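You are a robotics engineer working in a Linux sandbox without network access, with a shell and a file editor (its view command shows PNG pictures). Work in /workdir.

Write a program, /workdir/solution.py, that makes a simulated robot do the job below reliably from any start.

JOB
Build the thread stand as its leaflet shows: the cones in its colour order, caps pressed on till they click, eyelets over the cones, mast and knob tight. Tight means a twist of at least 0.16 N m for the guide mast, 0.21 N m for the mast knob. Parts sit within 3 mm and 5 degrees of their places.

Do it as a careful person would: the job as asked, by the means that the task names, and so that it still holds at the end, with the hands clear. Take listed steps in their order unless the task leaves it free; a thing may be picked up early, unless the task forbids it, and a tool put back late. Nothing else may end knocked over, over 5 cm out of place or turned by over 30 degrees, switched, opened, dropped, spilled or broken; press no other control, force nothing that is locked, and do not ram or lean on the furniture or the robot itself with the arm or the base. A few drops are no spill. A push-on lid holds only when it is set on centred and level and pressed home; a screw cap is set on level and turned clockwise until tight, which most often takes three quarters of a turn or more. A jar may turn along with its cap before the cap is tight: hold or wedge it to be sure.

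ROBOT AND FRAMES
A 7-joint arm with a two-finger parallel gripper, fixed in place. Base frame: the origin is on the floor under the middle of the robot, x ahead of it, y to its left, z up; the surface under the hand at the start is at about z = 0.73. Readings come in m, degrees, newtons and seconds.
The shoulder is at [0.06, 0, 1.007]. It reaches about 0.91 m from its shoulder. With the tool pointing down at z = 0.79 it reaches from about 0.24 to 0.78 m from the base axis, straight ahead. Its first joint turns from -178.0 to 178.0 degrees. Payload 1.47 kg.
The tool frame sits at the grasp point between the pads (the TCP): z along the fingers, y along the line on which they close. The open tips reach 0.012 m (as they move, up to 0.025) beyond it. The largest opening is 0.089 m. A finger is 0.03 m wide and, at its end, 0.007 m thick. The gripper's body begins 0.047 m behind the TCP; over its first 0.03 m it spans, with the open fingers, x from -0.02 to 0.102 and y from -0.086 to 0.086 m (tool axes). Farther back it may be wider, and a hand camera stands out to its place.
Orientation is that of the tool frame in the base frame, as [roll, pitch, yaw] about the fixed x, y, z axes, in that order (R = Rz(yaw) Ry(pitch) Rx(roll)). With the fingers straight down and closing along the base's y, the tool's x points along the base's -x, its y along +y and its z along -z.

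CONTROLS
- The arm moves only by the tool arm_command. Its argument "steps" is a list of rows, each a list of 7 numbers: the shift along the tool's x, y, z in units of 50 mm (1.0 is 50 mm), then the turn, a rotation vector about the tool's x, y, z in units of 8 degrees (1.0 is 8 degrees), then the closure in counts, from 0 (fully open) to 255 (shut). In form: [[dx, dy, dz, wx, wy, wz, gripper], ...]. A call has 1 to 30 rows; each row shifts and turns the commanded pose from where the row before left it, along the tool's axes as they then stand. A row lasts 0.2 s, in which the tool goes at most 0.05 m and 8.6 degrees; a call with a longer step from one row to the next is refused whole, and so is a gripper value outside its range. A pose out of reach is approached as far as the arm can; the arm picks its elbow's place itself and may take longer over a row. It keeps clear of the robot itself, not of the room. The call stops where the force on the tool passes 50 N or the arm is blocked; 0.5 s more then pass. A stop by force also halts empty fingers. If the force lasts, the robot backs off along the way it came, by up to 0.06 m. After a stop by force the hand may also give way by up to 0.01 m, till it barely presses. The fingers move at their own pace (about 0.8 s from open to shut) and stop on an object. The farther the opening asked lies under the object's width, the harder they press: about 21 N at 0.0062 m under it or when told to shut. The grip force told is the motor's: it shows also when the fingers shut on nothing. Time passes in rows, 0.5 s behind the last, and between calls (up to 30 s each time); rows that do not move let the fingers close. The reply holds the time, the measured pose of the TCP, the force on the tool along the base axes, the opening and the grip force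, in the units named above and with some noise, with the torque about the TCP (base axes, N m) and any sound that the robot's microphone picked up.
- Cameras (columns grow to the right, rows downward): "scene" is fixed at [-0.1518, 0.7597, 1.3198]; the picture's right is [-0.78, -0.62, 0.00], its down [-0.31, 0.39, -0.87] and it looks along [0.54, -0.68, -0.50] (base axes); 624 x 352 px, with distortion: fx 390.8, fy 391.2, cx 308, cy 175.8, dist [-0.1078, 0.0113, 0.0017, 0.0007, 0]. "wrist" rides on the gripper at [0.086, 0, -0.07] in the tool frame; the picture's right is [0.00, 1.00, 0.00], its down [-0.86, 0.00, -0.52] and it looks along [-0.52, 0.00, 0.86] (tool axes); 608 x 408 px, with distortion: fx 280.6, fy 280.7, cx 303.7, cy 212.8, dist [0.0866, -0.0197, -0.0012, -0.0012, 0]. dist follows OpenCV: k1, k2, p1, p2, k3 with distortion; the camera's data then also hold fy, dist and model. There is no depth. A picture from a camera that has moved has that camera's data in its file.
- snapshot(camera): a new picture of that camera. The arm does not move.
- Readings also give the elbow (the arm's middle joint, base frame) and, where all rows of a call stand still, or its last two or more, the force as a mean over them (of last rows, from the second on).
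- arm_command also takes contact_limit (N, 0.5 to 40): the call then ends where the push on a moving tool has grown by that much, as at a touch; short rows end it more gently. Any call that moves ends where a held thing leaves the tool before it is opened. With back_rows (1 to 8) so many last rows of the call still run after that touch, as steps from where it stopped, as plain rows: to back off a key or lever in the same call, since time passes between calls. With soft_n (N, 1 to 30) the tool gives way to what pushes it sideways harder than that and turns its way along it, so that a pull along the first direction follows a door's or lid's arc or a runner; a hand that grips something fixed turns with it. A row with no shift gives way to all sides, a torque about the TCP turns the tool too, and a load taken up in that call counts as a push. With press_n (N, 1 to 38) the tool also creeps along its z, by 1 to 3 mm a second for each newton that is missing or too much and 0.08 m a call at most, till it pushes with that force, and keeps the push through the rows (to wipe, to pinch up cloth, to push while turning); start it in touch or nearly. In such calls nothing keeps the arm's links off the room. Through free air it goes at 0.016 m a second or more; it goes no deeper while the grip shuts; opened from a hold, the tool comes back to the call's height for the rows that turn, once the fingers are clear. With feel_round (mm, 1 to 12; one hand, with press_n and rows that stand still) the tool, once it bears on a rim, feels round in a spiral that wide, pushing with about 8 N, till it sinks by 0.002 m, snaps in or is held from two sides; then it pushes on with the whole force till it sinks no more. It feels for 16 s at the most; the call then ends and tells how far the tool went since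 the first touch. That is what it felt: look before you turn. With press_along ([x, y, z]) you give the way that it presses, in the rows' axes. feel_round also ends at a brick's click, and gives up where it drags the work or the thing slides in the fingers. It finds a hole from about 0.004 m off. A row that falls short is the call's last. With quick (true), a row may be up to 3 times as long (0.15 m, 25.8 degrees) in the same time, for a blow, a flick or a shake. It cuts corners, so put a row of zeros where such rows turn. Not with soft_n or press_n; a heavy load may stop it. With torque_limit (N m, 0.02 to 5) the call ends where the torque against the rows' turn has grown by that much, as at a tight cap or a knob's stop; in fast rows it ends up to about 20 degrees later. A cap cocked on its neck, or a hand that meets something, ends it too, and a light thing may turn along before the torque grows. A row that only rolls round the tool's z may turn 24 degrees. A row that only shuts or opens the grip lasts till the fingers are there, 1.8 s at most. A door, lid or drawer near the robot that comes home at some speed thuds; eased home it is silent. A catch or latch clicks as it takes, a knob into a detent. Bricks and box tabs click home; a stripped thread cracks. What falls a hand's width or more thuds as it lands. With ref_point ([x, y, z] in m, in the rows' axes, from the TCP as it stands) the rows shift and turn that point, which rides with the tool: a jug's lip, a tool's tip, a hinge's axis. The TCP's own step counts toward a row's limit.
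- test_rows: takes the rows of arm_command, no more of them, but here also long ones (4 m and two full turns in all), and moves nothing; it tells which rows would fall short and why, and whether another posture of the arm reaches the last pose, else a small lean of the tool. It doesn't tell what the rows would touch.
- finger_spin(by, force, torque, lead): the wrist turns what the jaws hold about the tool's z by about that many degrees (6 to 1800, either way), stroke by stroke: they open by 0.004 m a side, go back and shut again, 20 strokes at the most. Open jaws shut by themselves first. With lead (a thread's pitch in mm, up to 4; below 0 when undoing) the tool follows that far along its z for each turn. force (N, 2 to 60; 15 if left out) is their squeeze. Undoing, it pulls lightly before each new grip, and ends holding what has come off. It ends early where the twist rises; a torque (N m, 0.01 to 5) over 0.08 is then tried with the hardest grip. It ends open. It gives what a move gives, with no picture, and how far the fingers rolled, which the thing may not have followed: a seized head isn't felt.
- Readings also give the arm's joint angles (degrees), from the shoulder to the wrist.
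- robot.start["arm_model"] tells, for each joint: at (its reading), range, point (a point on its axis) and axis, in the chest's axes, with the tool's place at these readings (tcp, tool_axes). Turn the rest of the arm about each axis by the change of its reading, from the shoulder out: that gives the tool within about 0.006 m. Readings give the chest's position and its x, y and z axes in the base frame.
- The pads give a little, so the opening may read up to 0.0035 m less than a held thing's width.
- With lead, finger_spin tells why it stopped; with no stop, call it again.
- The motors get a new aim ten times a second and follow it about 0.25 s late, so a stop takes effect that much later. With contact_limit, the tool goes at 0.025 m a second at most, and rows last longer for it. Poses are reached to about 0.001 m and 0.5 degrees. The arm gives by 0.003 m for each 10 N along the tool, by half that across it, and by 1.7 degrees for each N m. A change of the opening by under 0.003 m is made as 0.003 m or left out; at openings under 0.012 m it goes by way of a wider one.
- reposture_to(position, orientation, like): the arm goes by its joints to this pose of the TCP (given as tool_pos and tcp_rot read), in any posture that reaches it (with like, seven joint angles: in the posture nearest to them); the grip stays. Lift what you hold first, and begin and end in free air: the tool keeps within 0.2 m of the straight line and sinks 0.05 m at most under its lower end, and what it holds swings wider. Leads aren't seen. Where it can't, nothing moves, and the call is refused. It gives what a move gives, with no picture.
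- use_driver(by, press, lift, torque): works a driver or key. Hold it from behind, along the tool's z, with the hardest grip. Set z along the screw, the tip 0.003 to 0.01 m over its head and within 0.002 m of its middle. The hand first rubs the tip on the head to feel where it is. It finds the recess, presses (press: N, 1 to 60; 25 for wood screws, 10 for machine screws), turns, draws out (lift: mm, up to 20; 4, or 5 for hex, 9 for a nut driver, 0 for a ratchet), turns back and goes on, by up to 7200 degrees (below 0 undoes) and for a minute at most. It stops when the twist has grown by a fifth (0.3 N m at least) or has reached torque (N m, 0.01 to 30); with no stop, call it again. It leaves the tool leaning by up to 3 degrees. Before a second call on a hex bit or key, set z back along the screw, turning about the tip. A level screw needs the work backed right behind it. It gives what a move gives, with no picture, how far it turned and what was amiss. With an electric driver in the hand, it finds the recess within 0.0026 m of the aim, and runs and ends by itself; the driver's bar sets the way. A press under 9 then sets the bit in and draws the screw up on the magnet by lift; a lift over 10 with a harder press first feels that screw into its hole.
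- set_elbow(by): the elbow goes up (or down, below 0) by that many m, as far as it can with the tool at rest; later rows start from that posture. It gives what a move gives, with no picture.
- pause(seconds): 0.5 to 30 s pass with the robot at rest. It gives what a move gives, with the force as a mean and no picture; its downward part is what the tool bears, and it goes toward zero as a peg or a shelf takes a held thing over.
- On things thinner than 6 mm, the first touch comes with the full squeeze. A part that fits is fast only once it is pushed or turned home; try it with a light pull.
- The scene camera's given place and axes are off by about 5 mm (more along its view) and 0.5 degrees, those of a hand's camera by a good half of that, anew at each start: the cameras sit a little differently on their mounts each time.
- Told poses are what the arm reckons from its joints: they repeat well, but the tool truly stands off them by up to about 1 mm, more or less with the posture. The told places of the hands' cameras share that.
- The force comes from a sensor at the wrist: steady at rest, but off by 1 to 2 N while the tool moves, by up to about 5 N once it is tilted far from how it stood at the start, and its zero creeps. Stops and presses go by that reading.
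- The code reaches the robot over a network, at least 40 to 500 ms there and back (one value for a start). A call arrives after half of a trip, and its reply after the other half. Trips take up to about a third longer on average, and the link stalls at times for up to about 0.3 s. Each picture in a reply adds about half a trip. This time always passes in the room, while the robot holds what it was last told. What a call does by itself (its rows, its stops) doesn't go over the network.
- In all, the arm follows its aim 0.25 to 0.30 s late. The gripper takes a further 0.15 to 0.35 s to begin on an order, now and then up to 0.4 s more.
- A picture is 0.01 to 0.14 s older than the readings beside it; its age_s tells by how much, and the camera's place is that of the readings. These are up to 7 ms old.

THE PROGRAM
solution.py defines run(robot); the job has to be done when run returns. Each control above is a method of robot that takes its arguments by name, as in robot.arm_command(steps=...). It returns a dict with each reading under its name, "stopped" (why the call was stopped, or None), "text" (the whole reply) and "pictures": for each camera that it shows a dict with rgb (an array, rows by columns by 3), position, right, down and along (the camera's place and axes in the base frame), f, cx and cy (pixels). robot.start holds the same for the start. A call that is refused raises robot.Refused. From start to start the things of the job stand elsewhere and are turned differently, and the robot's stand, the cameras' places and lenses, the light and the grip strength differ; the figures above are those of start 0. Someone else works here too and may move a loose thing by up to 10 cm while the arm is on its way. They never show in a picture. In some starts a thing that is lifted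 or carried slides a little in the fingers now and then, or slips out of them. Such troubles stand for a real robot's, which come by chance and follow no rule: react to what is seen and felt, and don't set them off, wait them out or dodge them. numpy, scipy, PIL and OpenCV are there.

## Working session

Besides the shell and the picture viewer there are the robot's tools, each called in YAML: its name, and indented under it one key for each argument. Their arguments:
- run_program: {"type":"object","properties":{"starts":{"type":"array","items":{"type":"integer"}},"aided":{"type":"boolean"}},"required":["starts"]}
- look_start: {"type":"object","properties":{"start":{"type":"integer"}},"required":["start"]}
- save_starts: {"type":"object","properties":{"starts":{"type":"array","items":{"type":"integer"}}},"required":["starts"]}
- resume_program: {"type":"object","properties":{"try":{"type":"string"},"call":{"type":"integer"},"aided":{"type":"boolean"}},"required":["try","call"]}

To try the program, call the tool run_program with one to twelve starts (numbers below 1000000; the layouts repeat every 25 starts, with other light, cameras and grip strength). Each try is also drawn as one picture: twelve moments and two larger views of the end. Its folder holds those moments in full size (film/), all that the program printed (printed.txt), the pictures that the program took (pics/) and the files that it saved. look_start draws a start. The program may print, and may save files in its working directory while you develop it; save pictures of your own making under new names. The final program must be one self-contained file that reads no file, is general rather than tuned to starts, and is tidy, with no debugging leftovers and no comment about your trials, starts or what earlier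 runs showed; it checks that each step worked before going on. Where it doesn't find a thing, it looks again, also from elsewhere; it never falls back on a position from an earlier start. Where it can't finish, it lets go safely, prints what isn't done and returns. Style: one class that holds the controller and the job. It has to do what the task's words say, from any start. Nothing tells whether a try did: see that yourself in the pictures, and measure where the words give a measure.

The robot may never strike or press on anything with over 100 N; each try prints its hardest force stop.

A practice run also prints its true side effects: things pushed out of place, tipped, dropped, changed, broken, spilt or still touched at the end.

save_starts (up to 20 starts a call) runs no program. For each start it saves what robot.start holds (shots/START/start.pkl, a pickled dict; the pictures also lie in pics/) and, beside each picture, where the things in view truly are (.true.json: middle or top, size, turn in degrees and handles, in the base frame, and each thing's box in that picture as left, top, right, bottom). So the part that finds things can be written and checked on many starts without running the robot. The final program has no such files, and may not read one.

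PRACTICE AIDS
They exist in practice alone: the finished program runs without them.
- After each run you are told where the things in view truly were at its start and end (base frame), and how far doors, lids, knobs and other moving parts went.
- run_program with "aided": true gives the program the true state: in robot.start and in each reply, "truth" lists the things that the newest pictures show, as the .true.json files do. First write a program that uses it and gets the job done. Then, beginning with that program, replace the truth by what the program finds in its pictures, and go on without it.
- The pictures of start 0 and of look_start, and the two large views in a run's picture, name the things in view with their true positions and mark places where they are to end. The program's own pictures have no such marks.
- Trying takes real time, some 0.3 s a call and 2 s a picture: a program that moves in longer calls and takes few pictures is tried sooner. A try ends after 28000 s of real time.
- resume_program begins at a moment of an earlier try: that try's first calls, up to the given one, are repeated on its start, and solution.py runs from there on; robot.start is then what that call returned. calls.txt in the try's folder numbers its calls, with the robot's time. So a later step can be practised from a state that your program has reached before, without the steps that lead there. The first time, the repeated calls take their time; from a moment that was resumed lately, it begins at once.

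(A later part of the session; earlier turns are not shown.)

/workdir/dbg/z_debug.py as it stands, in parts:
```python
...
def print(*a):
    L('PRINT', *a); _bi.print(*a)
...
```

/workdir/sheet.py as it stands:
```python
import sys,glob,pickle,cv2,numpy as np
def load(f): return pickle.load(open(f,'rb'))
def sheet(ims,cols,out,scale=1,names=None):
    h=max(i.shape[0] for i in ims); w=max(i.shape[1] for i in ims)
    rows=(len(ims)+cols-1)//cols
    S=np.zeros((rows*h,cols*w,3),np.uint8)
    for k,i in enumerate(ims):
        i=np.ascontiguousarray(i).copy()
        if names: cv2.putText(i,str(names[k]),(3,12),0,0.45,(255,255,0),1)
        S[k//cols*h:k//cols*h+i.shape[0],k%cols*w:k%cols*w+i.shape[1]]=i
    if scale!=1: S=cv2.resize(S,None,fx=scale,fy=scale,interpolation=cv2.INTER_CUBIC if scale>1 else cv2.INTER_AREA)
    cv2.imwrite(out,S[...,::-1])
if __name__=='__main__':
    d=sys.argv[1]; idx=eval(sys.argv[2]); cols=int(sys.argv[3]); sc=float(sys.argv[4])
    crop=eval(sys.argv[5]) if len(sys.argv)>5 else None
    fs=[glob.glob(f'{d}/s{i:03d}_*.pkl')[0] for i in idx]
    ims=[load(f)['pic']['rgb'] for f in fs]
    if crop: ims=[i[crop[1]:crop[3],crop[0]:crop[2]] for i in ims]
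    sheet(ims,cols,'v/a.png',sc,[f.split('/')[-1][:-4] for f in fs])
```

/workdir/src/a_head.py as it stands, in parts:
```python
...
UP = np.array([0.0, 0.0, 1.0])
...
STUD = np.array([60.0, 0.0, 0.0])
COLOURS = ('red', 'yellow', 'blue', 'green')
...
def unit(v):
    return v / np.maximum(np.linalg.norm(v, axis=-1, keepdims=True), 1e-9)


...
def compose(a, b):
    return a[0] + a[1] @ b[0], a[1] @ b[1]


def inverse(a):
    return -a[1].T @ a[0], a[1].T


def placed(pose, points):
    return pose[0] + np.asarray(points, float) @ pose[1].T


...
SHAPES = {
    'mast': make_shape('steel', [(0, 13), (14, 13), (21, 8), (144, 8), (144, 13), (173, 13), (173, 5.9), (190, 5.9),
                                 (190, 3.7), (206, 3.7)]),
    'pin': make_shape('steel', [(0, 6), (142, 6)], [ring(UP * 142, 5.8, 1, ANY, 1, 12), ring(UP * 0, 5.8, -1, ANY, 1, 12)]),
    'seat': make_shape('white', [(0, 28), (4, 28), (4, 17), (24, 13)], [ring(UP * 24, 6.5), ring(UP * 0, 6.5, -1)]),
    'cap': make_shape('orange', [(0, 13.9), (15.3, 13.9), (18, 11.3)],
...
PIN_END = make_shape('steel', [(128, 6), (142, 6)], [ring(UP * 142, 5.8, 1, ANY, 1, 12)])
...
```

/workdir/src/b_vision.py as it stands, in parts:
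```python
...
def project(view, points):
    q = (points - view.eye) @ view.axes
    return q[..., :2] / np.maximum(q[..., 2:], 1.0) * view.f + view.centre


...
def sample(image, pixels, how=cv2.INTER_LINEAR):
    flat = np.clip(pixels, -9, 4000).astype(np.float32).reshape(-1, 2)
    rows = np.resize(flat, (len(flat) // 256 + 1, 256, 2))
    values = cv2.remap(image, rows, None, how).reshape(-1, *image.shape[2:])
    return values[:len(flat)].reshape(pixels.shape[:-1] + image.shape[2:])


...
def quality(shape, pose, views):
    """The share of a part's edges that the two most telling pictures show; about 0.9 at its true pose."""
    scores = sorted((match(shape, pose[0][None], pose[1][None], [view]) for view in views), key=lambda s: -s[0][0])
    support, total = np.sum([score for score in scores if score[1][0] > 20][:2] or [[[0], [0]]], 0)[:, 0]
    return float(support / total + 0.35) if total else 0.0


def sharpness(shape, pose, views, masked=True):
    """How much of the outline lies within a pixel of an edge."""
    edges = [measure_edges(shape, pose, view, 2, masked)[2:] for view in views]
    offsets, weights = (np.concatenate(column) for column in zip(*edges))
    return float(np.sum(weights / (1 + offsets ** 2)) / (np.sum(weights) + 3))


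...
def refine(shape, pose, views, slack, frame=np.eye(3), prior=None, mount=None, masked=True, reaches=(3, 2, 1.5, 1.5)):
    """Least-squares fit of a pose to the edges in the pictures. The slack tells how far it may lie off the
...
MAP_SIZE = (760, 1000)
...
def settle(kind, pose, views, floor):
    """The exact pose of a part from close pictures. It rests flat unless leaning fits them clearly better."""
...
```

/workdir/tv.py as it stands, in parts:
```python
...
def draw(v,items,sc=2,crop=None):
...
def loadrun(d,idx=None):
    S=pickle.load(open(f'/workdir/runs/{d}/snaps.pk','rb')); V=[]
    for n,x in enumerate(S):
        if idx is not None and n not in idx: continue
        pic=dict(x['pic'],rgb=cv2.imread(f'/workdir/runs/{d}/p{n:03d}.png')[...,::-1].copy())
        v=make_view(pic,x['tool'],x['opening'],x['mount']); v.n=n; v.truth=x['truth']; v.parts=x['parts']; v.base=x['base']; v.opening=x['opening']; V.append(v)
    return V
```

```bash
cd /workdir; ls runs/011_start0 | head -20
```

```text
calls.txt
film
film.png
fixed.pk
log.txt
p000.png
p001.png
p002.png
p003.png
p004.png
p005.png
p006.png
p007.png
p008.png
p009.png
p010.png
p011.png
p012.png
p013.png
p014.png
```

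```bash
cd /workdir && cat > t20.py <<'E'
from tv import *
ims=[]
for d,n in (('011_start8',18),('011_start8',19),('011_start0',18),('011_start0',19)):
    v=loadrun(d,[n])[0]
    items=[(SHAPES['pin'],(np.array(t['centre'])*1000-UP*71,np.eye(3))) for t in v.truth if 'pin' in t['name']]
    ims.append(v.rgb.astype(np.uint8))
sheet([cv2.resize(i,None,fx=1.5,fy=1.5,interpolation=cv2.INTER_CUBIC) for i in ims],2,'v/a.png')
E
python3 t20.py
```

```text
(no output)
```

View /workdir/v/a.png

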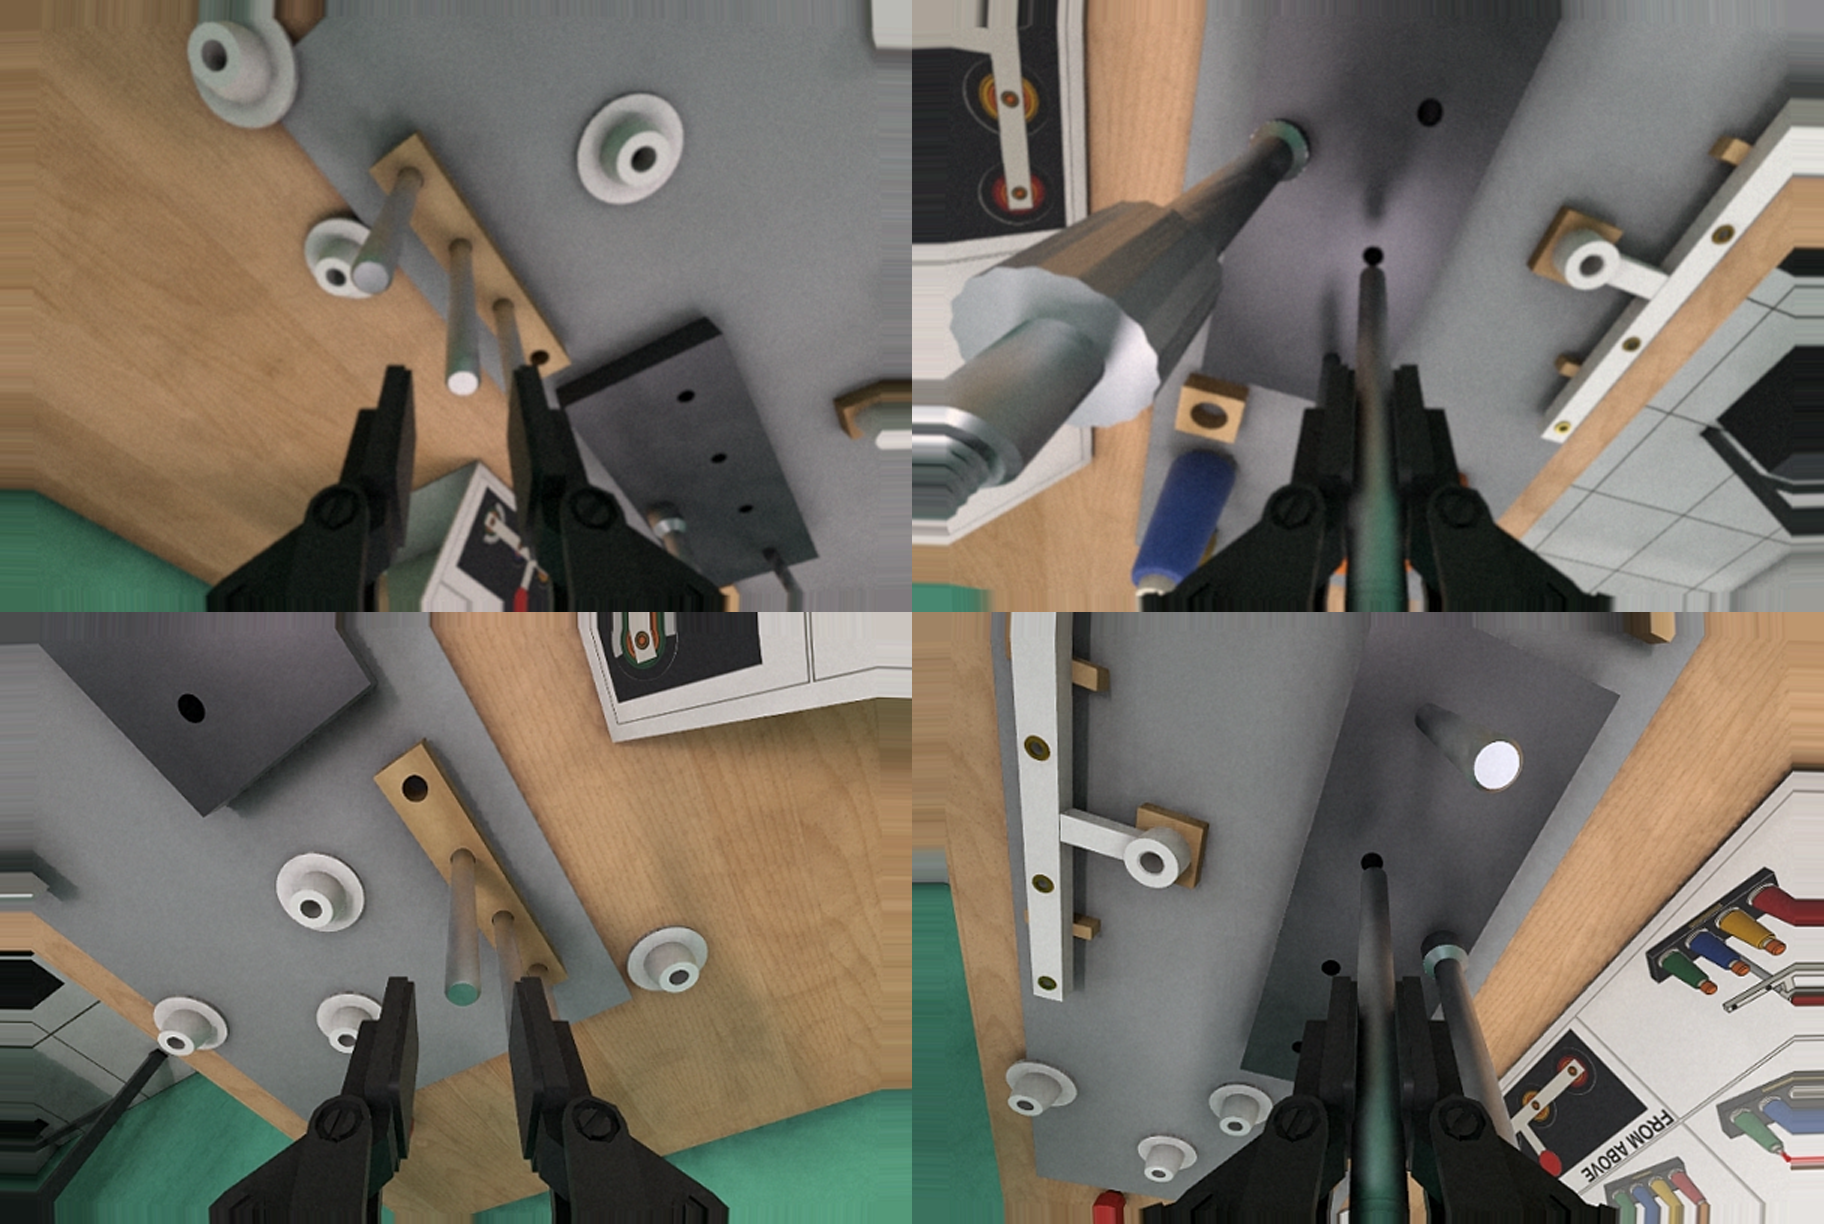

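```bash
cd /workdir && cat > t20.py <<'E'
from tv import *
ims=[]
for d,ns in (('011_start8',(11,14,18)),('011_start0',(15,18,30)),('011_start20',(25,28,33,38))):
  for v in loadrun(d,ns):
    P=[(np.array(t['centre'])*1000-UP*71,np.eye(3)) for t in v.truth if 'pin' in t['name']]
    p=min(P,key=lambda p:np.linalg.norm((p[0]-v.tool[0])[:2])); p[0][2]=v.base[0][2]-25
    e=refine(PIN_END,p,[v],[2,2,0.01,0.01,0.01,0.01]); f=refine(SHAPES['pin'],p,[v],[2,2,0.01,0.01,0.01,0.01]); g=refine(SHAPES['pin'],p,[v],[2,2,3,0.01,0.01,0.01])
    print(d,v.n,[(x[0]-p[0])@v.tool[1] for x in (e,f,g)],[round(quality(SHAPES['pin'],x,[v]),2) for x in (p,e,f,g)],[round(sharpness(SHAPES['pin'],x,[v]),2) for x in (p,e,f,g)])
    ims.append(draw(v,[(SHAPES['pin'],e)],6,(p[0]+UP*95,380))[:,230:-230])
sheet(ims,5,'v/a.png')
E
python3 t20.py
```

```text
011_start8 11 [array([ 1.71,  0.27, -0.01]), array([ 1.69,  0.31, -0.01]), array([0.35, 0.34, 1.52])] [0.71, 0.76, 0.76, 0.74] [0.58, 0.75, 0.75, 0.77]
011_start8 14 [array([ 1.12,  0.5 , -0.01]), array([ 1.14,  0.52, -0.01]), array([0.35, 0.53, 0.86])] [0.59, 0.63, 0.63, 0.64] [0.5, 0.74, 0.73, 0.75]
011_start8 18 [array([ 0.48, -0.55,  0.  ]), array([ 0.43, -0.55,  0.  ]), array([-0.37, -0.52,  0.95])] [0.85, 0.84, 0.84, 0.85] [0.59, 0.73, 0.73, 0.72]
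011_start0 15 [array([ 1.18,  0.44, -0.01]), array([ 1.14,  0.44, -0.01]), array([0.58, 0.45, 0.66])] [0.72, 0.75, 0.75, 0.75] [0.51, 0.77, 0.77, 0.77]
011_start0 18 [array([ 0.99,  0.21, -0.  ]), array([ 0.95,  0.21, -0.  ]), array([0.45, 0.21, 0.59])] [0.72, 0.74, 0.74, 0.74] [0.61, 0.8, 0.8, 0.8]
011_start0 30 [array([ 0.33, -0.66,  0.  ]), array([ 0.26, -0.58,  0.  ]), array([-0.55, -0.57,  0.89])] [0.9, 0.82, 0.86, 0.86] [0.55, 0.68, 0.68, 0.67]
011_start20 25 [array([ 0.76, -0.63, -0.01]), array([ 0.71, -0.63, -0.01]), array([ 0.04, -0.61,  0.79])] [0.79, 0.81, 0.81, 0.82] [0.53, 0.75, 0.76, 0.76]
011_start20 28 [array([ 1.21, -0.18,  0.  ]), array([ 1.17, -0.28,  0.  ]), array([ 0.54, -0.26,  0.73])] [0.87, 0.83, 0.84, 0.83] [0.57, 0.71, 0.72, 0.69]
011_start20 33 [array([ 1.14, -1.12, -0.  ]), array([ 1.07, -1.21,  0.  ]), array([ 0.64, -1.19,  0.57])] [0.7, 0.87, 0.86, 0.86] [0.46, 0.71, 0.72, 0.72]
011_start20 38 [array([ 1.11, -0.7 , -0.01]), array([ 1.13, -0.74, -0.01]), array([ 0.98, -0.73,  0.19])] [0.71, 0.82, 0.83, 0.83] [0.46, 0.78, 0.78, 0.79]
```

View /workdir/v/a.png

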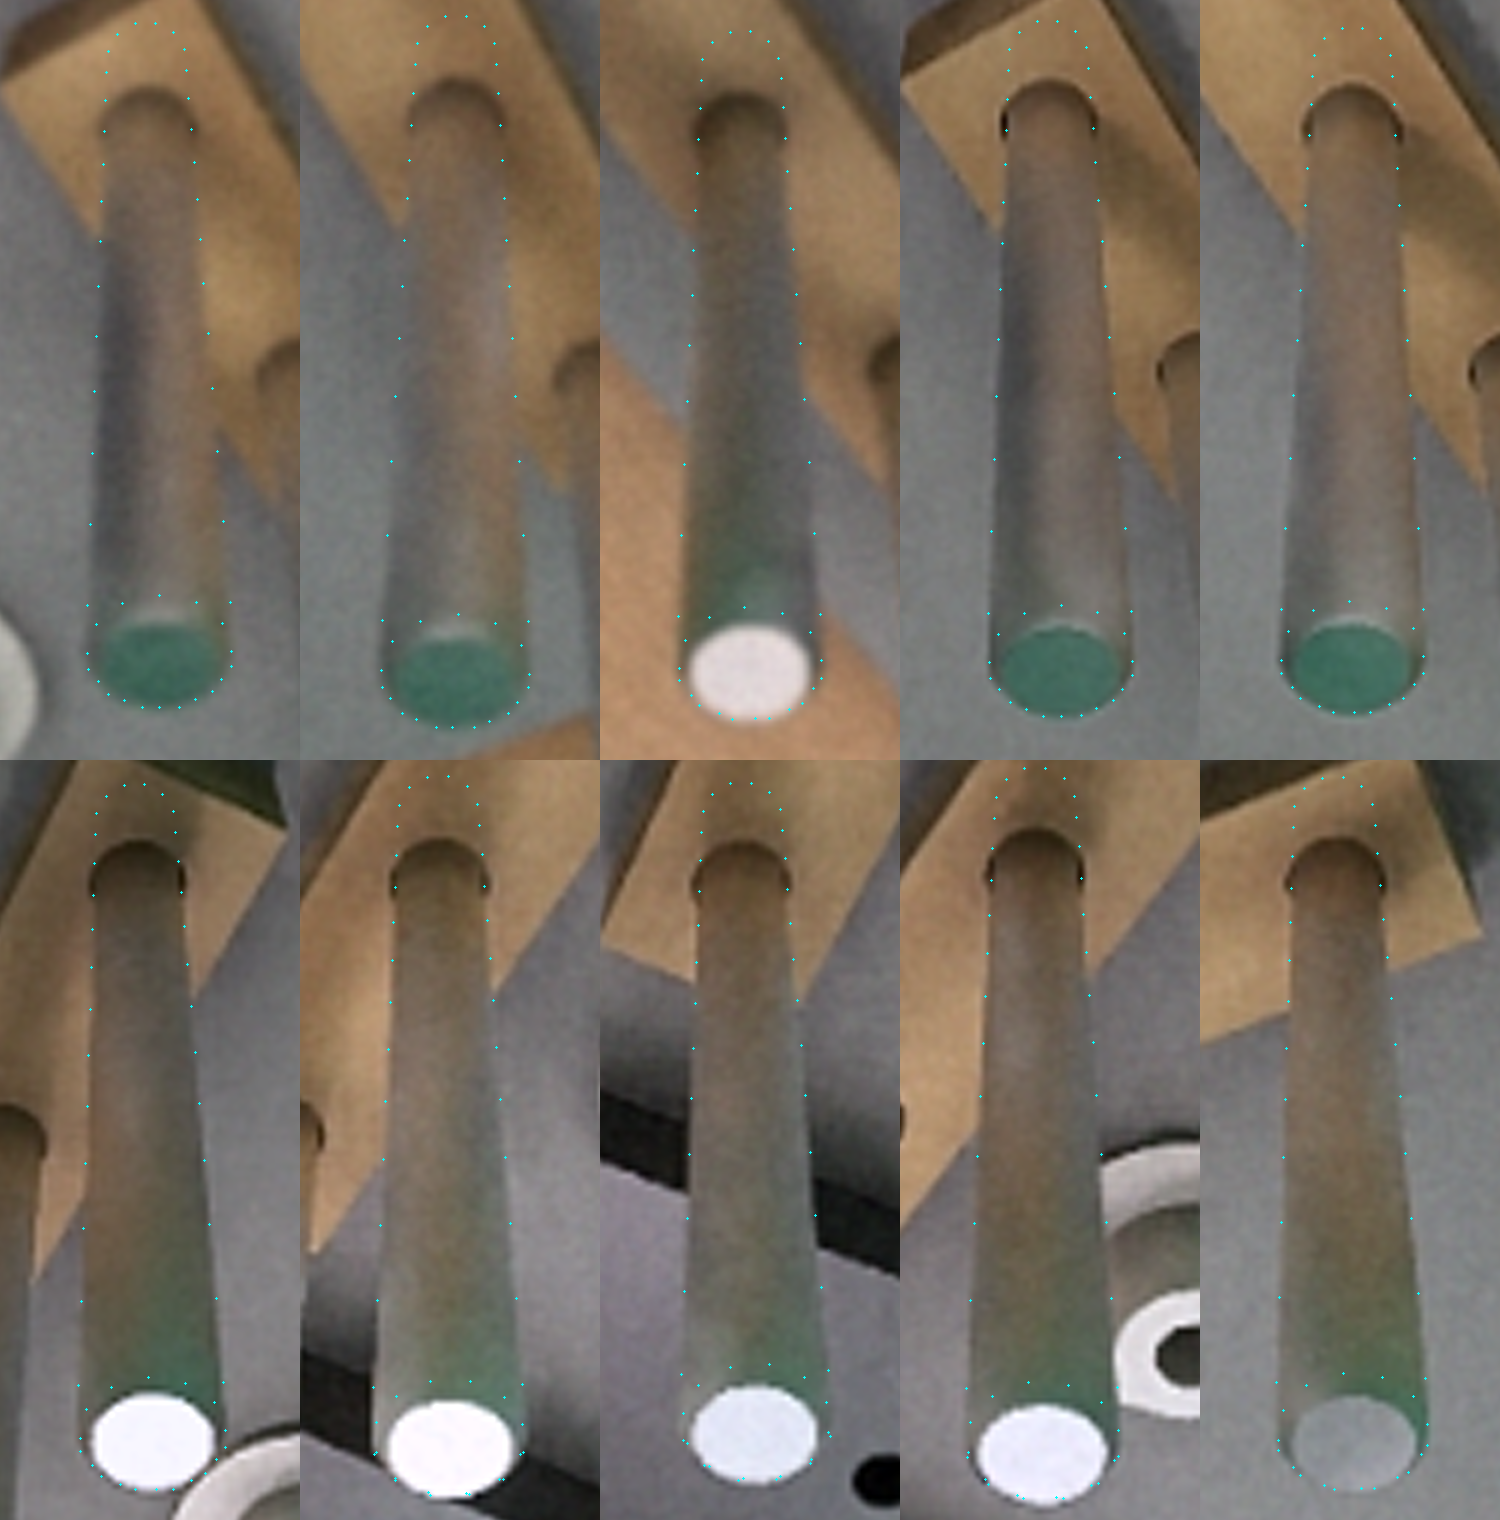

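```bash
cd /workdir && cat > t21.py <<'E'
from tv import *
ims=[]
for d,n,m in (('011_start8',8,9),('011_start0',12,13),('011_start20',22,23)):
    a,b=loadrun(d,(n,m))
    p=[x[1] for x in a.parts if x[0]=='mast'][0]
    p=settle('mast',p,[a],np.full(MAP_SIZE,a.base[0][2]-25,np.float32))
    ims.append(draw(a,[(SHAPES['mast'],p)],4,(p[0]+UP*150,450))[:,300:-300])
    p=[x[1] for x in b.parts if x[0]=='mast'][0]
    ims.append(draw(b,[(SHAPES['mast'],p)],6,(p[0]+UP*40,450))[:,300:-300])
sheet(ims,6,'v/a.png')
E
python3 t21.py
```

```text
(no output)
```

View /workdir/v/a.png

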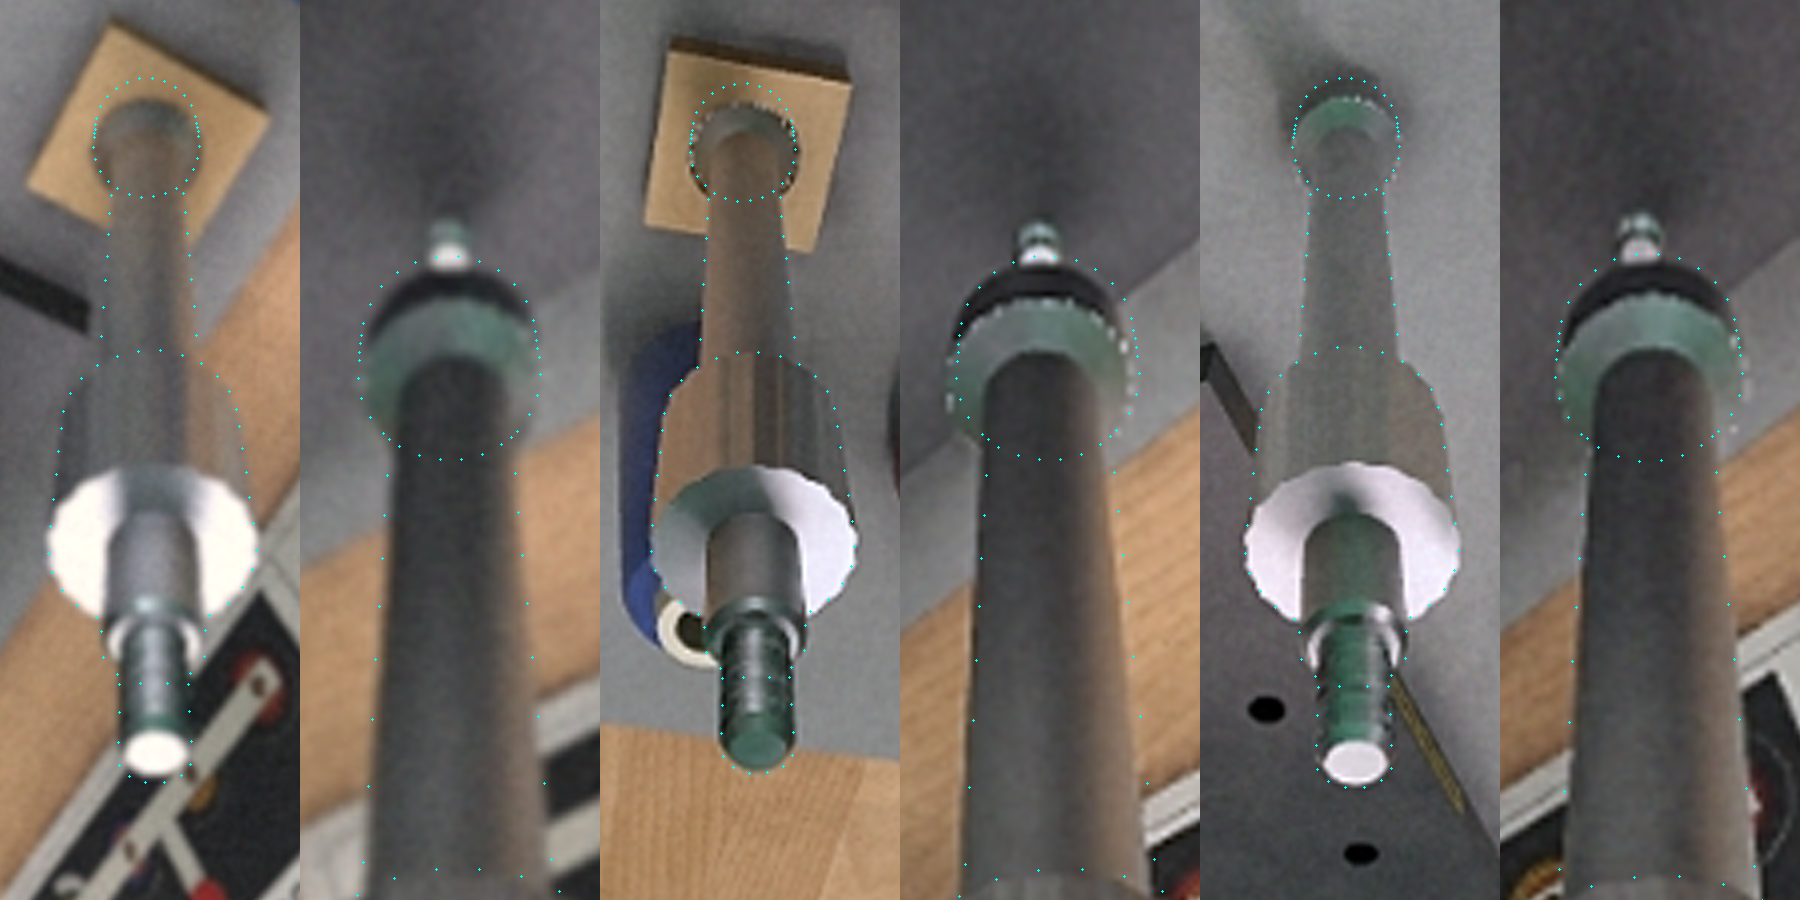

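```bash
cd /workdir && cat > t22.py <<'E'
from tv import *
def heat(items,zs,rs,arc=70,far=False):
    H=np.zeros((len(zs),len(rs))); N=np.zeros_like(H)
    for v,p in items:
        eye=placed(inverse(p),v.eye); a0=np.arctan2(eye[1],eye[0])+(np.pi if far else 0)
        a=a0+np.radians(np.linspace(-arc,arc,15))
        Z,R,A=np.meshgrid(zs,rs,a,indexing='ij')
        P=placed(p,np.stack([R*np.cos(A),R*np.sin(A),Z],-1)); T=np.stack([-np.sin(A),np.cos(A),0*A],-1)@p[1].T
        u=project(v,P); t=unit(project(v,P+0.1*T)-u); n=np.stack([-t[...,1],t[...,0]],-1)
        ok=sample(v.free,u,cv2.INTER_NEAREST)
        g=np.linalg.norm(sample(v.rgb,u+0.6*n,cv2.INTER_CUBIC)-sample(v.rgb,u-0.6*n,cv2.INTER_CUBIC),axis=-1)
        H+=(np.minimum(g,60)*ok).sum(-1); N+=ok.sum(-1)
    return H/np.maximum(N,1)
if __name__=='__main__':
  items=[]
  for d,n in (('011_start8',10),('011_start0',14),('011_start20',24)):
    for v in loadrun(d,range(n,60)):
        p=compose(v.base,(STUD,np.eye(3)))
        if np.linalg.norm((v.eye-p[0])[:2])<260 and np.linalg.norm((v.eye-p[0])[:2])>50:
            p=refine(SHAPES['mast'],p,[v],[0.5,0.5,0.01,0.2,0.2,0.01]); items.append((v,p))
  print(len(items))
  ims=[]
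  for z0,z1 in ((-6,30),(134,170),(165,212)):
    zs=np.arange(z0,z1,0.25); rs=np.arange(1,17,0.25)
    H=heat(items,zs,rs,85)
    im=cv2.applyColorMap(cv2.resize((H/H.max()*255).astype(np.uint8),None,fx=5,fy=5,interpolation=cv2.INTER_CUBIC),cv2.COLORMAP_JET)[...,::-1].copy()
    pk=(H==cv2.dilate(H,np.ones((9,9))))&(H>0.35*H.max())
    for i,j in np.argwhere(pk): print('z %.2f r %.2f h %.1f'%(zs[i],rs[j],H[i,j]))
    ims.append(cv2.copyMakeBorder(im,0,950-len(im),0,5,0))
  sheet(ims,3,'v/a.png')
E
python3 t22.py
```

```text
44
z -6.00 r 1.00 h 20.8
z -3.75 r 2.75 h 20.7
z -2.50 r 3.25 h 20.6
z -0.25 r 13.00 h 29.5
z 10.00 r 1.25 h 21.5
z 15.00 r 13.00 h 50.0
z 21.25 r 7.75 h 44.1
z 134.00 r 8.50 h 16.0
z 144.00 r 13.00 h 33.8
z 152.50 r 13.25 h 16.8
z 154.50 r 1.00 h 12.2
z 155.50 r 13.25 h 17.0
z 157.25 r 13.25 h 17.0
z 158.75 r 13.25 h 17.1
z 159.50 r 5.75 h 13.6
z 161.75 r 13.25 h 17.2
z 163.50 r 8.00 h 13.9
z 166.00 r 13.25 h 17.4
z 166.50 r 4.25 h 14.3
z 168.25 r 13.25 h 17.3
z 169.50 r 1.00 h 15.7
z 169.75 r 4.50 h 15.3
z 169.75 r 11.25 h 23.2
z 166.00 r 13.25 h 17.4
z 168.25 r 13.25 h 17.3
z 169.50 r 1.00 h 15.7
z 173.25 r 6.00 h 34.4
z 173.25 r 13.00 h 43.4
z 183.50 r 6.25 h 17.1
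z 187.75 r 1.50 h 38.0
z 189.00 r 6.00 h 35.0
z 189.75 r 4.75 h 36.0
z 196.25 r 4.00 h 28.2
z 196.75 r 9.25 h 16.8
z 198.50 r 4.00 h 27.8
z 201.00 r 4.00 h 27.8
z 201.25 r 1.00 h 30.0
z 204.50 r 4.00 h 38.5
z 206.00 r 2.75 h 36.8
z 208.75 r 8.00 h 15.9
z 209.50 r 1.00 h 19.2
z 211.75 r 1.00 h 16.7
```

View /workdir/v/a.png

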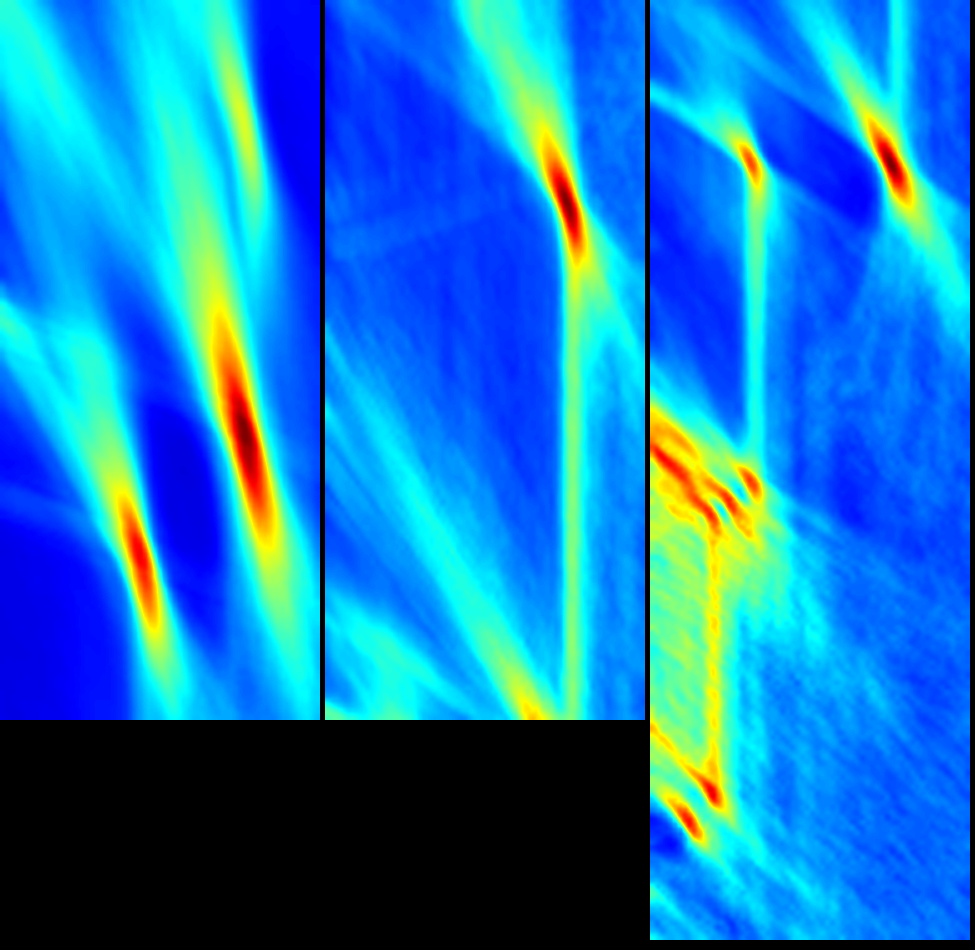

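```bash
cd /workdir && cat > t23.py <<'E'
from t22 import *
runs=[loadrun(d) for d in ('011_start8','011_start0','011_start20')]
ims=[]
for kind,zr,rr in (('seat',(-3,28),(3,31)),('cap',(-3,22),(2,17)),('knob',(-3,26),(2,18)),('pin',(132,146),(2,9)),('blue',(85,108),(3,23))):
  items=[]; sh=SHAPES[kind]
  for V in runs:
    last=V[10]
    for k,p,h in last.parts:
      if (k==kind or (kind=='blue' and k in COLOURS)) and p and p[1][2,2]>0.99:
        sh=SHAPES[k]
        vs=[v for v in V[9:] if np.linalg.norm(v.eye-placed(p,sh.middle))<330 and quality(sh,p,[v])>0.7]
        if len(vs)<3: continue
        z=v0=last.base[0][2]-25 
        z=z if abs(p[0][2]-z)<4.5 else z-9
        q=(np.r_[p[0][:2],z],np.eye(3)); q=refine(sh,q,vs,[2,2,0.01,0.01,0.01,0.01])
        items+=[(v,refine(sh,q,[v],[0.3,0.3,0.01,0.01,0.01,0.01])) for v in vs]
  zs=np.arange(*zr,0.25); rs=np.arange(*rr,0.25); print(kind,len(items))
  if not items: continue
  H=heat(items,zs,rs,170)
  im=cv2.applyColorMap(cv2.resize((H/H.max()*255).astype(np.uint8),None,fx=4,fy=4,interpolation=cv2.INTER_CUBIC),cv2.COLORMAP_JET)[::-1,:,::-1].copy()
  pk=(H==cv2.dilate(H,np.ones((7,7))))&(H>0.45*H.max())
  print('  ',' '.join('(%.2f,%.2f):%.0f'%(zs[i],rs[j],H[i,j]) for i,j in np.argwhere(pk)))
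  ims.append(cv2.copyMakeBorder(im,0,500-len(im),0,450-im.shape[1],0))
sheet(ims,3,'v/a.png')
E
python3 t23.py
```

```text
seat 18
   (3.75,28.25):50 (5.75,6.00):23 (8.25,6.00):23 (13.00,3.00):24 (17.00,8.25):24 (17.00,9.50):25 (19.00,8.25):25 (23.25,6.50):47 (23.75,13.00):37
cap 5
   (0.00,13.75):32 (3.25,3.50):23 (10.75,10.50):25 (15.25,13.75):49 (18.50,11.00):50
knob 0
pin 18
   (138.50,2.00):24 (142.50,4.75):49
blue 13
   (92.00,13.75):28 (94.00,9.25):29 (95.25,17.50):41 (96.00,11.50):35 (99.00,3.75):28 (99.00,11.75):33 (103.75,6.50):60 (103.75,6.75):60 (104.00,6.50):60 (104.00,6.75):60 (104.00,7.00):60 (104.25,6.50):60 (104.25,6.75):60 (104.25,7.00):60 (104.25,10.50):60 (104.50,6.50):60 (104.50,6.75):60 (104.50,7.00):60
```

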